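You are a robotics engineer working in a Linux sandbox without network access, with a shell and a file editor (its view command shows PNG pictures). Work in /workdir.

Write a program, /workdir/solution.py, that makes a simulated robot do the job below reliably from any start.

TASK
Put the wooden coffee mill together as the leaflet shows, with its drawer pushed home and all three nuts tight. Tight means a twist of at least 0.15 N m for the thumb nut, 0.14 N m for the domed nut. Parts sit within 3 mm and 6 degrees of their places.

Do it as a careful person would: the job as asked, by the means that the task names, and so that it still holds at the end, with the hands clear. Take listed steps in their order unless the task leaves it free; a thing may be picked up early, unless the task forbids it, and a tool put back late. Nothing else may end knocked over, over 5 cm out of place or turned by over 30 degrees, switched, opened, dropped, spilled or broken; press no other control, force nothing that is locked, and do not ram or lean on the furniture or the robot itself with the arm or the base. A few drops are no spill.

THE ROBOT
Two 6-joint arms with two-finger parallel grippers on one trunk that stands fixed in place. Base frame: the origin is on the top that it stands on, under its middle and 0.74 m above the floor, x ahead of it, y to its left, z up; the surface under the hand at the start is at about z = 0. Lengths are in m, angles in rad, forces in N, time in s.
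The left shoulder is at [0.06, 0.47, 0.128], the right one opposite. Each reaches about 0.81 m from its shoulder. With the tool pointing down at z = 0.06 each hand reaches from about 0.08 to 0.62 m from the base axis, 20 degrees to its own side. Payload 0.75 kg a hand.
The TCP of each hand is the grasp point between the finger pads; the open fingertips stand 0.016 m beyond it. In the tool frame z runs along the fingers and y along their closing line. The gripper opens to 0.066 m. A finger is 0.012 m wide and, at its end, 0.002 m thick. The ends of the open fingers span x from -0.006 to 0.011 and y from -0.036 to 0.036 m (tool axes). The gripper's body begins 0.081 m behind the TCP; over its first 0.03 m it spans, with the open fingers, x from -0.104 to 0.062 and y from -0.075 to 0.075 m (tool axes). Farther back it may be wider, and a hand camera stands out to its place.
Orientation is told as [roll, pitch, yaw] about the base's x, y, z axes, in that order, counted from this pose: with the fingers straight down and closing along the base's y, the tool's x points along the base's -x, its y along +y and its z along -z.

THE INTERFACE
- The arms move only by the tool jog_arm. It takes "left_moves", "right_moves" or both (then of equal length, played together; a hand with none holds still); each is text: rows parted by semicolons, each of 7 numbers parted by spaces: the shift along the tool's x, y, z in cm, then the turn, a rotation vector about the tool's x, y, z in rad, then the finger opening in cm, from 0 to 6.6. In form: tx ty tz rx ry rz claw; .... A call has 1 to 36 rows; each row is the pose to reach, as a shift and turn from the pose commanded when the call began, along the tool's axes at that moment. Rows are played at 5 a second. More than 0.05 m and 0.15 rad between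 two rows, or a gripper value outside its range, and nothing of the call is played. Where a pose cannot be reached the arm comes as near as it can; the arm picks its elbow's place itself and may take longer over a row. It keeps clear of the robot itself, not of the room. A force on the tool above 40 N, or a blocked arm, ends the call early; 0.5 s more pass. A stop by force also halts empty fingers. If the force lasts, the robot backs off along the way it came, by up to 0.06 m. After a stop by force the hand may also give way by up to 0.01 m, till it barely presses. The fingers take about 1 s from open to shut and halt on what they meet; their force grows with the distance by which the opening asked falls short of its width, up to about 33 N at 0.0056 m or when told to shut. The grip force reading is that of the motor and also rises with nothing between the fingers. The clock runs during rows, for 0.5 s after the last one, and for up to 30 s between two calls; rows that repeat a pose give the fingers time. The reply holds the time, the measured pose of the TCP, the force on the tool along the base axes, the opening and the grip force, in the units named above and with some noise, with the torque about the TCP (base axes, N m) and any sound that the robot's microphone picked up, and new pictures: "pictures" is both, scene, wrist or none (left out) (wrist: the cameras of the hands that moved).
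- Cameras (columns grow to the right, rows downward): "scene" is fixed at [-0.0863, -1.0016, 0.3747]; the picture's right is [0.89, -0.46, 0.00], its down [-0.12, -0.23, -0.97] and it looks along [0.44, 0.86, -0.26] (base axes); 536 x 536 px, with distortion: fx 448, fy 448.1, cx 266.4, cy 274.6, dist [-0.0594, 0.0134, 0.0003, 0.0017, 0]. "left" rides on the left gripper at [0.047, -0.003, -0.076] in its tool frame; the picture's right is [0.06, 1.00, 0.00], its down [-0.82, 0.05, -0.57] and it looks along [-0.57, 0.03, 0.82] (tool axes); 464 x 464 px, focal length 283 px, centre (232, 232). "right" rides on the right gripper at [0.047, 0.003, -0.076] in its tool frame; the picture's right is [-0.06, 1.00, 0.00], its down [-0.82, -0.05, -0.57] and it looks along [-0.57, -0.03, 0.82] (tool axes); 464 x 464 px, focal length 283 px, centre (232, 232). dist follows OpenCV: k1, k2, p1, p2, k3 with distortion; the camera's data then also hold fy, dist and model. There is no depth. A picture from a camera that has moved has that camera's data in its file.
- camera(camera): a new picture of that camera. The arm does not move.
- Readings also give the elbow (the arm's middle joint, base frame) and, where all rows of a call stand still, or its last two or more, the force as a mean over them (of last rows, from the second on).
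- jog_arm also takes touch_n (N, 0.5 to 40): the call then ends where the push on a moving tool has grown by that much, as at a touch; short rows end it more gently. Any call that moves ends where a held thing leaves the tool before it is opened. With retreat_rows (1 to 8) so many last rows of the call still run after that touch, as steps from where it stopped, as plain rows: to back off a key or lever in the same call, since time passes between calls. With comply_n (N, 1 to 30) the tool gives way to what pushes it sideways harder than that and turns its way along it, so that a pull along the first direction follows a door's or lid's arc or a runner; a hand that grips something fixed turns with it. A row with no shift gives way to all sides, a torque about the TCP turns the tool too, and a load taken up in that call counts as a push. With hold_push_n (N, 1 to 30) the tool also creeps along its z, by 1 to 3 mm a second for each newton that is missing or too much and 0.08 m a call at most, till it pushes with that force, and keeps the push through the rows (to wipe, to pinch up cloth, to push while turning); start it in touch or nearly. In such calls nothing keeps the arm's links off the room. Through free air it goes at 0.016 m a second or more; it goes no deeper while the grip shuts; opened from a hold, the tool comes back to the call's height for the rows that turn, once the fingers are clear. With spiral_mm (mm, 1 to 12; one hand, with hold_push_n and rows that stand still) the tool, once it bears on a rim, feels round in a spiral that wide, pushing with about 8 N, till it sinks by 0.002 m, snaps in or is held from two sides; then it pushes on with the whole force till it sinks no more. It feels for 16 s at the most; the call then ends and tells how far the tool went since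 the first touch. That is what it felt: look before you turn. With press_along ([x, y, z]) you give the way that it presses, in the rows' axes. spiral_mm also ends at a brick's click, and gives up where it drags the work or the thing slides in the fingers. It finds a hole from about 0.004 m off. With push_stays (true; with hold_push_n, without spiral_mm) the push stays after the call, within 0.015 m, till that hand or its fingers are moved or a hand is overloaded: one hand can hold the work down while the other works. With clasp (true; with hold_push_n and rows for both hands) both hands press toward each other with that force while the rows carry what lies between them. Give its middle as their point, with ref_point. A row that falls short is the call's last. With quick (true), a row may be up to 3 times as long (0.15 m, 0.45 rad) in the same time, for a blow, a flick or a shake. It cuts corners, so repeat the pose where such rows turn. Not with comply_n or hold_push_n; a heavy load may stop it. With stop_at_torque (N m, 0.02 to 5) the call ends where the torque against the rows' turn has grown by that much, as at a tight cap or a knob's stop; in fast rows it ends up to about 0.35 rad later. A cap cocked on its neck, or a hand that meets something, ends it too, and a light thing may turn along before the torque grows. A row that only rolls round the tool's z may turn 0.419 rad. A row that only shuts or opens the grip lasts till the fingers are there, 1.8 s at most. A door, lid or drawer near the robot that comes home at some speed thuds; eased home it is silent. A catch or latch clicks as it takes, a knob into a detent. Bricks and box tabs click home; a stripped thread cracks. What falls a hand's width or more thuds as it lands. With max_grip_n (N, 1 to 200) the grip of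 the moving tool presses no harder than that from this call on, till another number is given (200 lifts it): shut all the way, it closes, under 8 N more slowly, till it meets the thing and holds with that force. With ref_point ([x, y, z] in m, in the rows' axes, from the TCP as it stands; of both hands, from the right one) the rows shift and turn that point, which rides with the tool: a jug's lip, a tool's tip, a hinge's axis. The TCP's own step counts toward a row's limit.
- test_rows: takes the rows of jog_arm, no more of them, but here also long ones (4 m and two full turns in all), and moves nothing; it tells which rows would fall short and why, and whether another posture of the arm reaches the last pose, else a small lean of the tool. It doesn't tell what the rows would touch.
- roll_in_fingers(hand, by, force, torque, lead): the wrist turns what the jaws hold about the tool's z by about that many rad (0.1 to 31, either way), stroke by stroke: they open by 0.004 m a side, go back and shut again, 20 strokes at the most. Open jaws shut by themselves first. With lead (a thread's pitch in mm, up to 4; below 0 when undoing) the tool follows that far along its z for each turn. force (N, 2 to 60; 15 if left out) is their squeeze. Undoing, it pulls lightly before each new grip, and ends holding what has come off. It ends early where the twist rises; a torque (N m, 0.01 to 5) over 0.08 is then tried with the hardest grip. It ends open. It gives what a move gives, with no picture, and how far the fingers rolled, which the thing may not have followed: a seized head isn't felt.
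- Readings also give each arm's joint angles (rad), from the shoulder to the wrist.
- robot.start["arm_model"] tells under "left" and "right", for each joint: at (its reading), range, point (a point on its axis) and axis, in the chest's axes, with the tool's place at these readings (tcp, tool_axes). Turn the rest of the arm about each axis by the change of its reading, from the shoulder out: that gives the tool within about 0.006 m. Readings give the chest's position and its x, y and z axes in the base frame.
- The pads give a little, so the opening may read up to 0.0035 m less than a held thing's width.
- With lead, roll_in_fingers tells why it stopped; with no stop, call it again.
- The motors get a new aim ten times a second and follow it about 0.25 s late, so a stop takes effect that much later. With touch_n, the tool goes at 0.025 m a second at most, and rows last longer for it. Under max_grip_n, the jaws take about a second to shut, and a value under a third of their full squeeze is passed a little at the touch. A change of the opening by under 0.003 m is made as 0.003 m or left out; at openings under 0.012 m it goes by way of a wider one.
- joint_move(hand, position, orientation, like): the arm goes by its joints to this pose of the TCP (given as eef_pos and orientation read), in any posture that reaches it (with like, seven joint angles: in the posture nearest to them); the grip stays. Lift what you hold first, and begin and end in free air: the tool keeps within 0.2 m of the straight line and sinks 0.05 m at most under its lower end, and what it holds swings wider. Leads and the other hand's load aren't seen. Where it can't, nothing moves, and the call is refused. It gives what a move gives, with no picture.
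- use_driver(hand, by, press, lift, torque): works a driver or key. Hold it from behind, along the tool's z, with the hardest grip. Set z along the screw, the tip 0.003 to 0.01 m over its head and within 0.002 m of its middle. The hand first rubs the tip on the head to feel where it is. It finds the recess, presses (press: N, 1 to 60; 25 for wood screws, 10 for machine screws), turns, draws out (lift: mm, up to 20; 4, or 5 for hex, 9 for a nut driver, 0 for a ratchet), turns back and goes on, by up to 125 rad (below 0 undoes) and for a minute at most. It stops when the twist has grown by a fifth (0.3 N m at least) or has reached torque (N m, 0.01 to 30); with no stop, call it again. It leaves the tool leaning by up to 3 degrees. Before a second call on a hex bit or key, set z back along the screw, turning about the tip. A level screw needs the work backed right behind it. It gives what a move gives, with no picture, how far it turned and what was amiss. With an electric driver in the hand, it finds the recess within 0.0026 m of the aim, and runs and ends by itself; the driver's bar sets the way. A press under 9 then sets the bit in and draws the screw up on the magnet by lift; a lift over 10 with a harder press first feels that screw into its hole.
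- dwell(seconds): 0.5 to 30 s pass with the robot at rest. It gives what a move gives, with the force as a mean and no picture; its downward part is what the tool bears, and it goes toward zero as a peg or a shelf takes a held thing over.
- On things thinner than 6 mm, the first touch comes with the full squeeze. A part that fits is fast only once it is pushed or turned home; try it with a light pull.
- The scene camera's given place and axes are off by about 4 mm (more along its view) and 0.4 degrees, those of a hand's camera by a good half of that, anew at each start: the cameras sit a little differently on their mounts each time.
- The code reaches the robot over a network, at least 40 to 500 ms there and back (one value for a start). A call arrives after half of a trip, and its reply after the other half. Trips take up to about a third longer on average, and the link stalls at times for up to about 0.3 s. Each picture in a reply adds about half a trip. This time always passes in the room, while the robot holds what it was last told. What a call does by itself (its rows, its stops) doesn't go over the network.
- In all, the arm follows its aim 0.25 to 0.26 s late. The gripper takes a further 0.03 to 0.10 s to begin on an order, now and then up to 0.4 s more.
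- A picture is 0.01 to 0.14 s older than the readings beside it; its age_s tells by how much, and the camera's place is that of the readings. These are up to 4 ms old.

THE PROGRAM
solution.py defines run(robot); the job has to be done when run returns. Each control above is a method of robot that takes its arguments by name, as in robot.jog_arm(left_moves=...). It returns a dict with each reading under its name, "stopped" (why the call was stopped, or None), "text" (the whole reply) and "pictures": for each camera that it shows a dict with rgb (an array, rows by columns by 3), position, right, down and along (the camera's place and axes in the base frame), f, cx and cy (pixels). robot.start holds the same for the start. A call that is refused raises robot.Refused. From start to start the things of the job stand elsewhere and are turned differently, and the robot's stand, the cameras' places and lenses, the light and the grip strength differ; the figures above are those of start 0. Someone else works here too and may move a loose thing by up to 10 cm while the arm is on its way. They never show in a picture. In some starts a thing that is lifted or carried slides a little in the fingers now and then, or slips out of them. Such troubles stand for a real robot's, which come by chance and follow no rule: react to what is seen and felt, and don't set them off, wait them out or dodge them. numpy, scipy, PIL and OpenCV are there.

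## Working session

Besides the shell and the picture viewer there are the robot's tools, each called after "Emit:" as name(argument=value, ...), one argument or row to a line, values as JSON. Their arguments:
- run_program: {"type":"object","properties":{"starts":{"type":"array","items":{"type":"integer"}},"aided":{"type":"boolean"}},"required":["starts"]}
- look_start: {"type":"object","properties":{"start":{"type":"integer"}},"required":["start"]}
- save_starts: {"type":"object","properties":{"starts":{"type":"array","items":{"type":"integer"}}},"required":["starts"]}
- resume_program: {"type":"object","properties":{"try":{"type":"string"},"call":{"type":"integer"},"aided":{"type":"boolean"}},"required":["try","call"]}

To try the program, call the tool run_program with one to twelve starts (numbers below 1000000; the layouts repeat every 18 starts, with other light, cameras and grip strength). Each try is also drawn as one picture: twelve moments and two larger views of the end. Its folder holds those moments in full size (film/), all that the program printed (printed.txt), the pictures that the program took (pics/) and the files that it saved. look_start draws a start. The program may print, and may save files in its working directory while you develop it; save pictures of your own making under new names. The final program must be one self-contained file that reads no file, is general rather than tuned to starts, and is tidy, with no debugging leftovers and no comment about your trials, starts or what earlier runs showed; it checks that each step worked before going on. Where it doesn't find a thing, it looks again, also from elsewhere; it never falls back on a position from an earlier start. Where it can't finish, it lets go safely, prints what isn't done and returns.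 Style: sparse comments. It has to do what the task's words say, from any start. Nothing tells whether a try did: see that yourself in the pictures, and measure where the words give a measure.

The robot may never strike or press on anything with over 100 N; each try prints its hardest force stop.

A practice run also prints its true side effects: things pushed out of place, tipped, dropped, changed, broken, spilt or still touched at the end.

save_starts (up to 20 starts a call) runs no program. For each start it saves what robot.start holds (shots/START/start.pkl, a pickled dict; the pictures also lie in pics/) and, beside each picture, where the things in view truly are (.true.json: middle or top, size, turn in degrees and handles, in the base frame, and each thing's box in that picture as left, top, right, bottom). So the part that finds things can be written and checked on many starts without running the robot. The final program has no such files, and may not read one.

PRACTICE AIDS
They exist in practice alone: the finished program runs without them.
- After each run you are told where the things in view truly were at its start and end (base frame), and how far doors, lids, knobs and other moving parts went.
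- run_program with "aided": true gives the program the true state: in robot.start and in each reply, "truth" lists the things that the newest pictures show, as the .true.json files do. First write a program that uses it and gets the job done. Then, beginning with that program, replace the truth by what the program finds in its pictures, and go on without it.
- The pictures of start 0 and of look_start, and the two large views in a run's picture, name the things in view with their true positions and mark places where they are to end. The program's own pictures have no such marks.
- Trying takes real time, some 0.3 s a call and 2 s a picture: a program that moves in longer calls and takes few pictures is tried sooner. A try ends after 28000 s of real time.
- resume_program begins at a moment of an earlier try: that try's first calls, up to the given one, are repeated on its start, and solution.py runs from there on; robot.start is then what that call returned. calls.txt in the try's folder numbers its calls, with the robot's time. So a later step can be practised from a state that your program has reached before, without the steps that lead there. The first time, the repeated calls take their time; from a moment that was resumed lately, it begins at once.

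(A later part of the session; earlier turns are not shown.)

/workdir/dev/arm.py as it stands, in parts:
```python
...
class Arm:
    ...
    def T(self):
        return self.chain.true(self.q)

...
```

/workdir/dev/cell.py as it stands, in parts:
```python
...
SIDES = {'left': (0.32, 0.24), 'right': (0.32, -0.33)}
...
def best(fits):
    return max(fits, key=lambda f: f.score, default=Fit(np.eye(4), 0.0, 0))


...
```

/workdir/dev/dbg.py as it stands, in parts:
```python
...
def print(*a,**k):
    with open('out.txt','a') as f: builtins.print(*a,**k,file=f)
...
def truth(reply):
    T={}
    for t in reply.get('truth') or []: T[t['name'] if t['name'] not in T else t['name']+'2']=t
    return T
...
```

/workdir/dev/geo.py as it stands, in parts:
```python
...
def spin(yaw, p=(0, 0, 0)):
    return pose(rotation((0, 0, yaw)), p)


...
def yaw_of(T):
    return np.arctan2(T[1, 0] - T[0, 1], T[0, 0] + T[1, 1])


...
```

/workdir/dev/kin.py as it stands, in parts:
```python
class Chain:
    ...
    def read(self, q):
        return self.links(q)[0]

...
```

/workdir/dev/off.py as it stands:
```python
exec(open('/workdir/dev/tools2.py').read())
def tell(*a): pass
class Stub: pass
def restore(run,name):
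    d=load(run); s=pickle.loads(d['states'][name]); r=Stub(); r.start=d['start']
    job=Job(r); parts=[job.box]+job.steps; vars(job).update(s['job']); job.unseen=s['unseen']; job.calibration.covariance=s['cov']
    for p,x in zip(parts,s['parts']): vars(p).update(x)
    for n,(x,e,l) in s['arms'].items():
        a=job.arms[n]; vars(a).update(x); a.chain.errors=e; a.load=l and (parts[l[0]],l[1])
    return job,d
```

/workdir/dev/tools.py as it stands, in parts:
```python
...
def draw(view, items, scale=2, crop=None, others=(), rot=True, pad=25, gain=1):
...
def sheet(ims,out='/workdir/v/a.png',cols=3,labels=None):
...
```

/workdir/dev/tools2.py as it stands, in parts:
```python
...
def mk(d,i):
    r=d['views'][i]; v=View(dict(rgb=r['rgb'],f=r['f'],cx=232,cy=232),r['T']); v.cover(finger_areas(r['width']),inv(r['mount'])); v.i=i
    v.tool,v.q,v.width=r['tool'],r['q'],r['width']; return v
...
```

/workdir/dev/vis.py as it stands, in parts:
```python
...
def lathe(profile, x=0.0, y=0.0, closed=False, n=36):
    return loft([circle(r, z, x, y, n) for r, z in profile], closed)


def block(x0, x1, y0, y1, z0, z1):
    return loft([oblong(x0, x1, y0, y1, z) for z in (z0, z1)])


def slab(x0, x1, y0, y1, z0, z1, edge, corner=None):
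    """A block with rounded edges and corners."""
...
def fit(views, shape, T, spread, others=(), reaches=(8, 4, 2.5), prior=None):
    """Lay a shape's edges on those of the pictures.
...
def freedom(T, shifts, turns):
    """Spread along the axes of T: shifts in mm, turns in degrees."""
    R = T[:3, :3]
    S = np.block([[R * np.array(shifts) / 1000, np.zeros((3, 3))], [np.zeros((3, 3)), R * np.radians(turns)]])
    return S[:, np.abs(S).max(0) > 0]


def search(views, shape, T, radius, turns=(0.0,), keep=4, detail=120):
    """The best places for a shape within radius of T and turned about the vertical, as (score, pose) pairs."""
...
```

View /workdir/v/a.png

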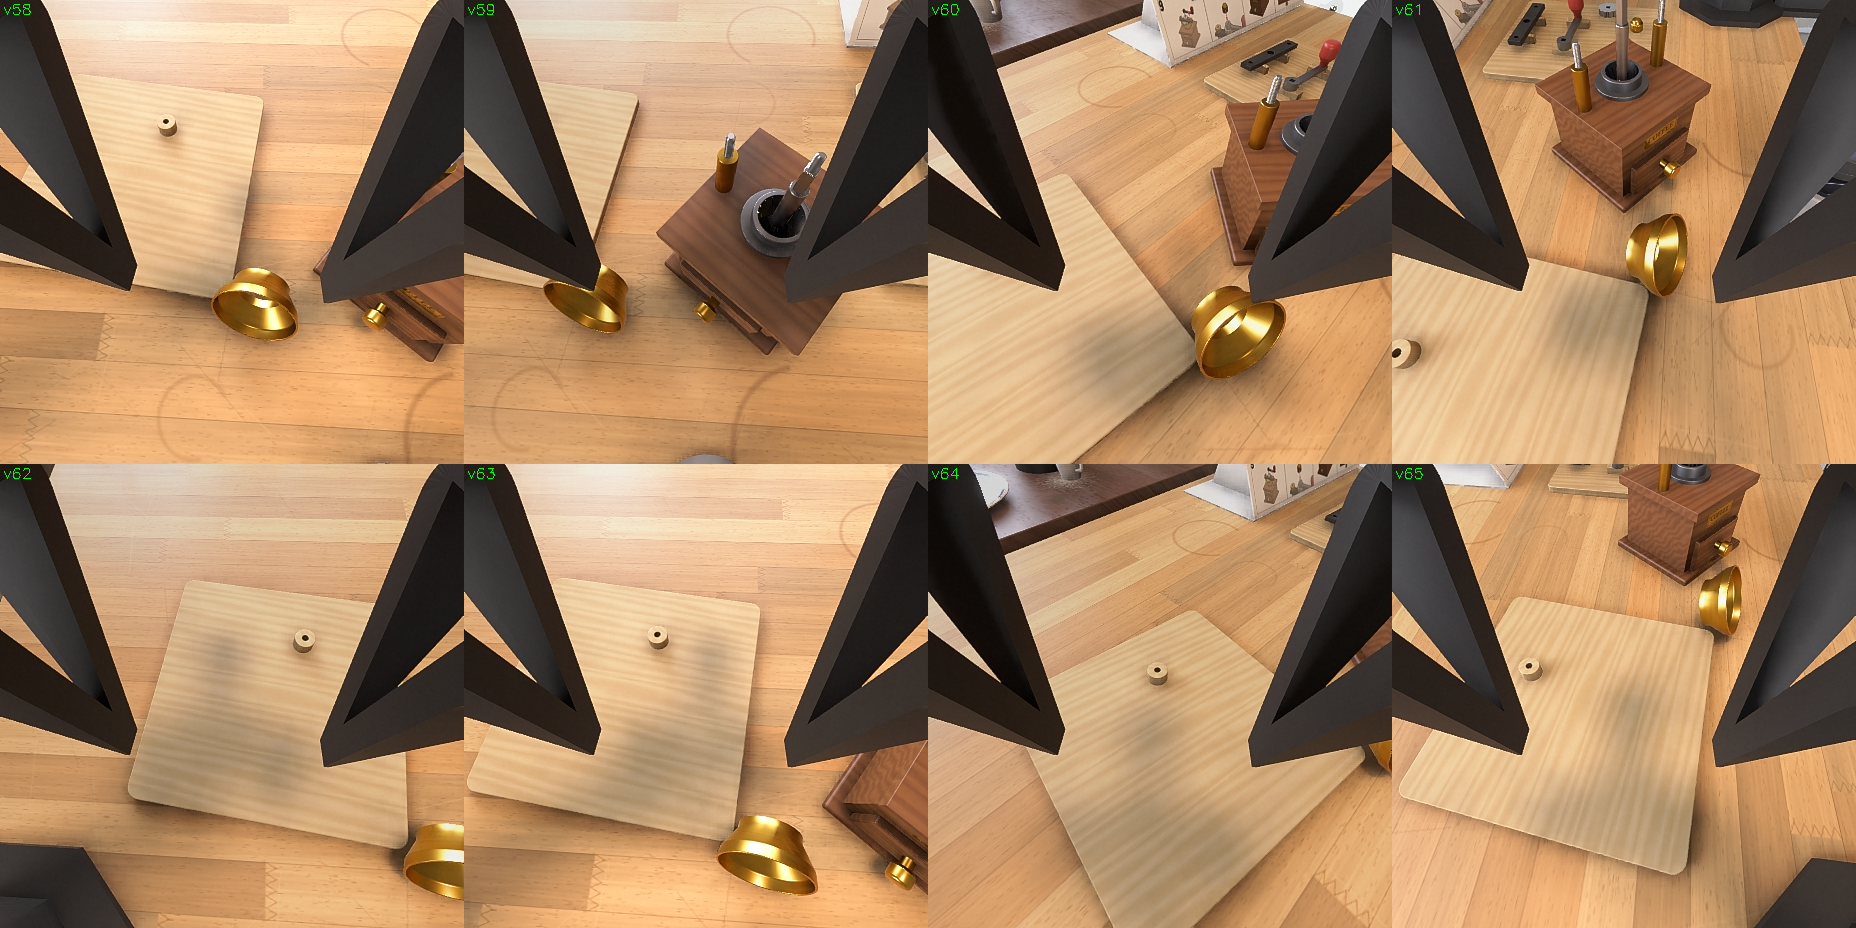

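```bash
cd /workdir; export OMP_NUM_THREADS=1; cp dev/job.py dev/job_v3.py; cp dev/cell.py dev/cell_v3.py; cp dev/parts.py dev/parts_v3.py; cp dev/arm.py dev/arm_v3.py; cp dev/vis.py dev/vis_v3.py
cat > dev/w2.py <<'E'
exec(open('/workdir/dev/off.py').read())
import time
def plate(x,y): return slab(-x,x,-y,y,0,10,1,12)
R=plate(120,130)+block(-31,-19,70,110,10,22)+block(19,31,70,110,10,22)+block(-56,-44,-8,32,10,20)+block(29,41,-8,32,10,20)
L=plate(130,130)+lathe([(9,10),(9,24)],20,60,n=18)
ims=[]
for run in sys.argv[1:]:
    job,d=restore(run,'cal'); call=pickle.loads(d['states']['cal'])['call']
    for hand,S in (('right',R),('left',L)):
        idx=[i for i,v in enumerate(d['views']) if v['n']==hand and v['call']<=call][-4:]
        views=[mk(d,i) for i in idx]; t0=time.time()
        c=search(views,S,spin(-np.pi/2,(*SIDES[hand],0)),0.12,np.radians(np.arange(-30,31,3)),keep=4)
        fs=[fit(views,S,T,freedom(T,(4,4,0),(0,0,2))) for _,T in c]
        f=best(fs); tr={}
        for i in idx: tr.update(truth(d['views'][i]))
        b=[t for n,t in tr.items() if 'board' in n and (t['centre'][1]>0)==(hand=='left')]
        print(run,hand,['%.2f/%.2f'%(a[0],x.score) for a,x in zip(c,fs)],f.T[:2,3],np.degrees(yaw_of(f.T)).round(1),b and (b[0]['centre'],b[0]['yaw']),'%.1fs'%(time.time()-t0))
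        if run==sys.argv[1]: ims+=[draw(v,[(S,f.T)],2,'auto') for v in views[::2]]
sheet(ims,cols=2)
E
python3 dev/w2.py 037_start38 037_start37 037_start42 037_start43 032_start36 032_start39 031_start23 031_start29
```

```text
037_start38 right ['0.47/0.56', '0.39/0.56', '0.33/0.56', '0.33/0.32'] [ 0.3339 -0.2981] -86.3 ([0.327, -0.304, 0.011], -87.0) 7.3s
037_start38 left ['0.48/0.76', '0.39/0.76', '0.34/0.43', '0.34/0.40'] [0.3139 0.2908] -96.8 ([0.308, 0.288, 0.012], -97.0) 8.1s
037_start37 right ['0.45/0.63', '0.42/0.63', '0.33/0.63', '0.32/0.35'] [ 0.3336 -0.3277] -88.4 ([0.327, -0.334, 0.011], -89.0) 8.9s
037_start37 left ['0.45/0.51', '0.41/0.51', '0.36/0.35', '0.32/0.36'] [0.3304 0.2069] -88.6 ([0.321, 0.203, 0.012], -89.0) 8.6s
037_start42 right ['0.46/0.61', '0.43/0.61', '0.32/0.61', '0.32/0.32'] [ 0.3324 -0.3218] -85.7 ([0.327, -0.325, 0.011], -86.0) 7.3s
037_start42 left ['0.47/0.59', '0.44/0.59', '0.39/0.39', '0.33/0.37'] [0.3199 0.2108] -91.3 ([0.315, 0.21, 0.012], -92.0) 7.8s
037_start43 right ['0.49/0.62', '0.40/0.62', '0.38/0.62', '0.36/0.35'] [ 0.3394 -0.2838] -93.1 ([0.326, -0.285, 0.011], -93.0) 8.9s
037_start43 left ['0.55/0.75', '0.41/0.75', '0.38/0.75', '0.36/0.43'] [0.3262 0.2519] -96.6 ([0.32, 0.249, 0.012], -97.0) 8.1s
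032_start36 right ['0.51/0.68', '0.39/0.68', '0.37/0.43', '0.36/0.68'] [ 0.3235 -0.3274] -89.6 ([0.325, -0.33, 0.011], -90.0) 8.1s
032_start36 left ['0.55/0.75', '0.42/0.75', '0.40/0.74', '0.37/0.42'] [0.326  0.1996] -92.6 ([0.321, 0.201, 0.012], -92.0) 7.5s
032_start39 right ['0.46/0.57', '0.41/0.56', '0.35/0.57', '0.33/0.37'] [ 0.3214 -0.2878] -91.0 ([0.325, -0.28, 0.011], -90.0) 7.7s
032_start39 left ['0.44/0.62', '0.41/0.62', '0.34/0.34', '0.31/0.34'] [0.3155 0.2726] -88.2 ([0.317, 0.275, 0.012], -88.0) 8.4s
031_start23 right ['0.47/0.67', '0.42/0.67', '0.35/0.67', '0.32/0.34'] [ 0.3278 -0.3436] -98.0 ([0.324, -0.342, 0.011], -98.0) 8.5s
031_start23 left ['0.53/0.56', '0.39/0.43', '0.37/0.56', '0.37/0.57'] [0.3233 0.2008] -89.8 ([0.321, 0.202, 0.012], -90.0) 7.5s
031_start29 right ['0.45/0.68', '0.45/0.68', '0.33/0.36', '0.32/0.68'] [ 0.3264 -0.3387] -85.5 ([0.328, -0.341, 0.011], -86.0) 7.5s
031_start29 left ['0.55/0.69', '0.44/0.51', '0.41/0.69', '0.36/0.45'] [0.3234 0.2368] -90.5 ([0.316, 0.239, 0.012], -90.0) 7.7s
```

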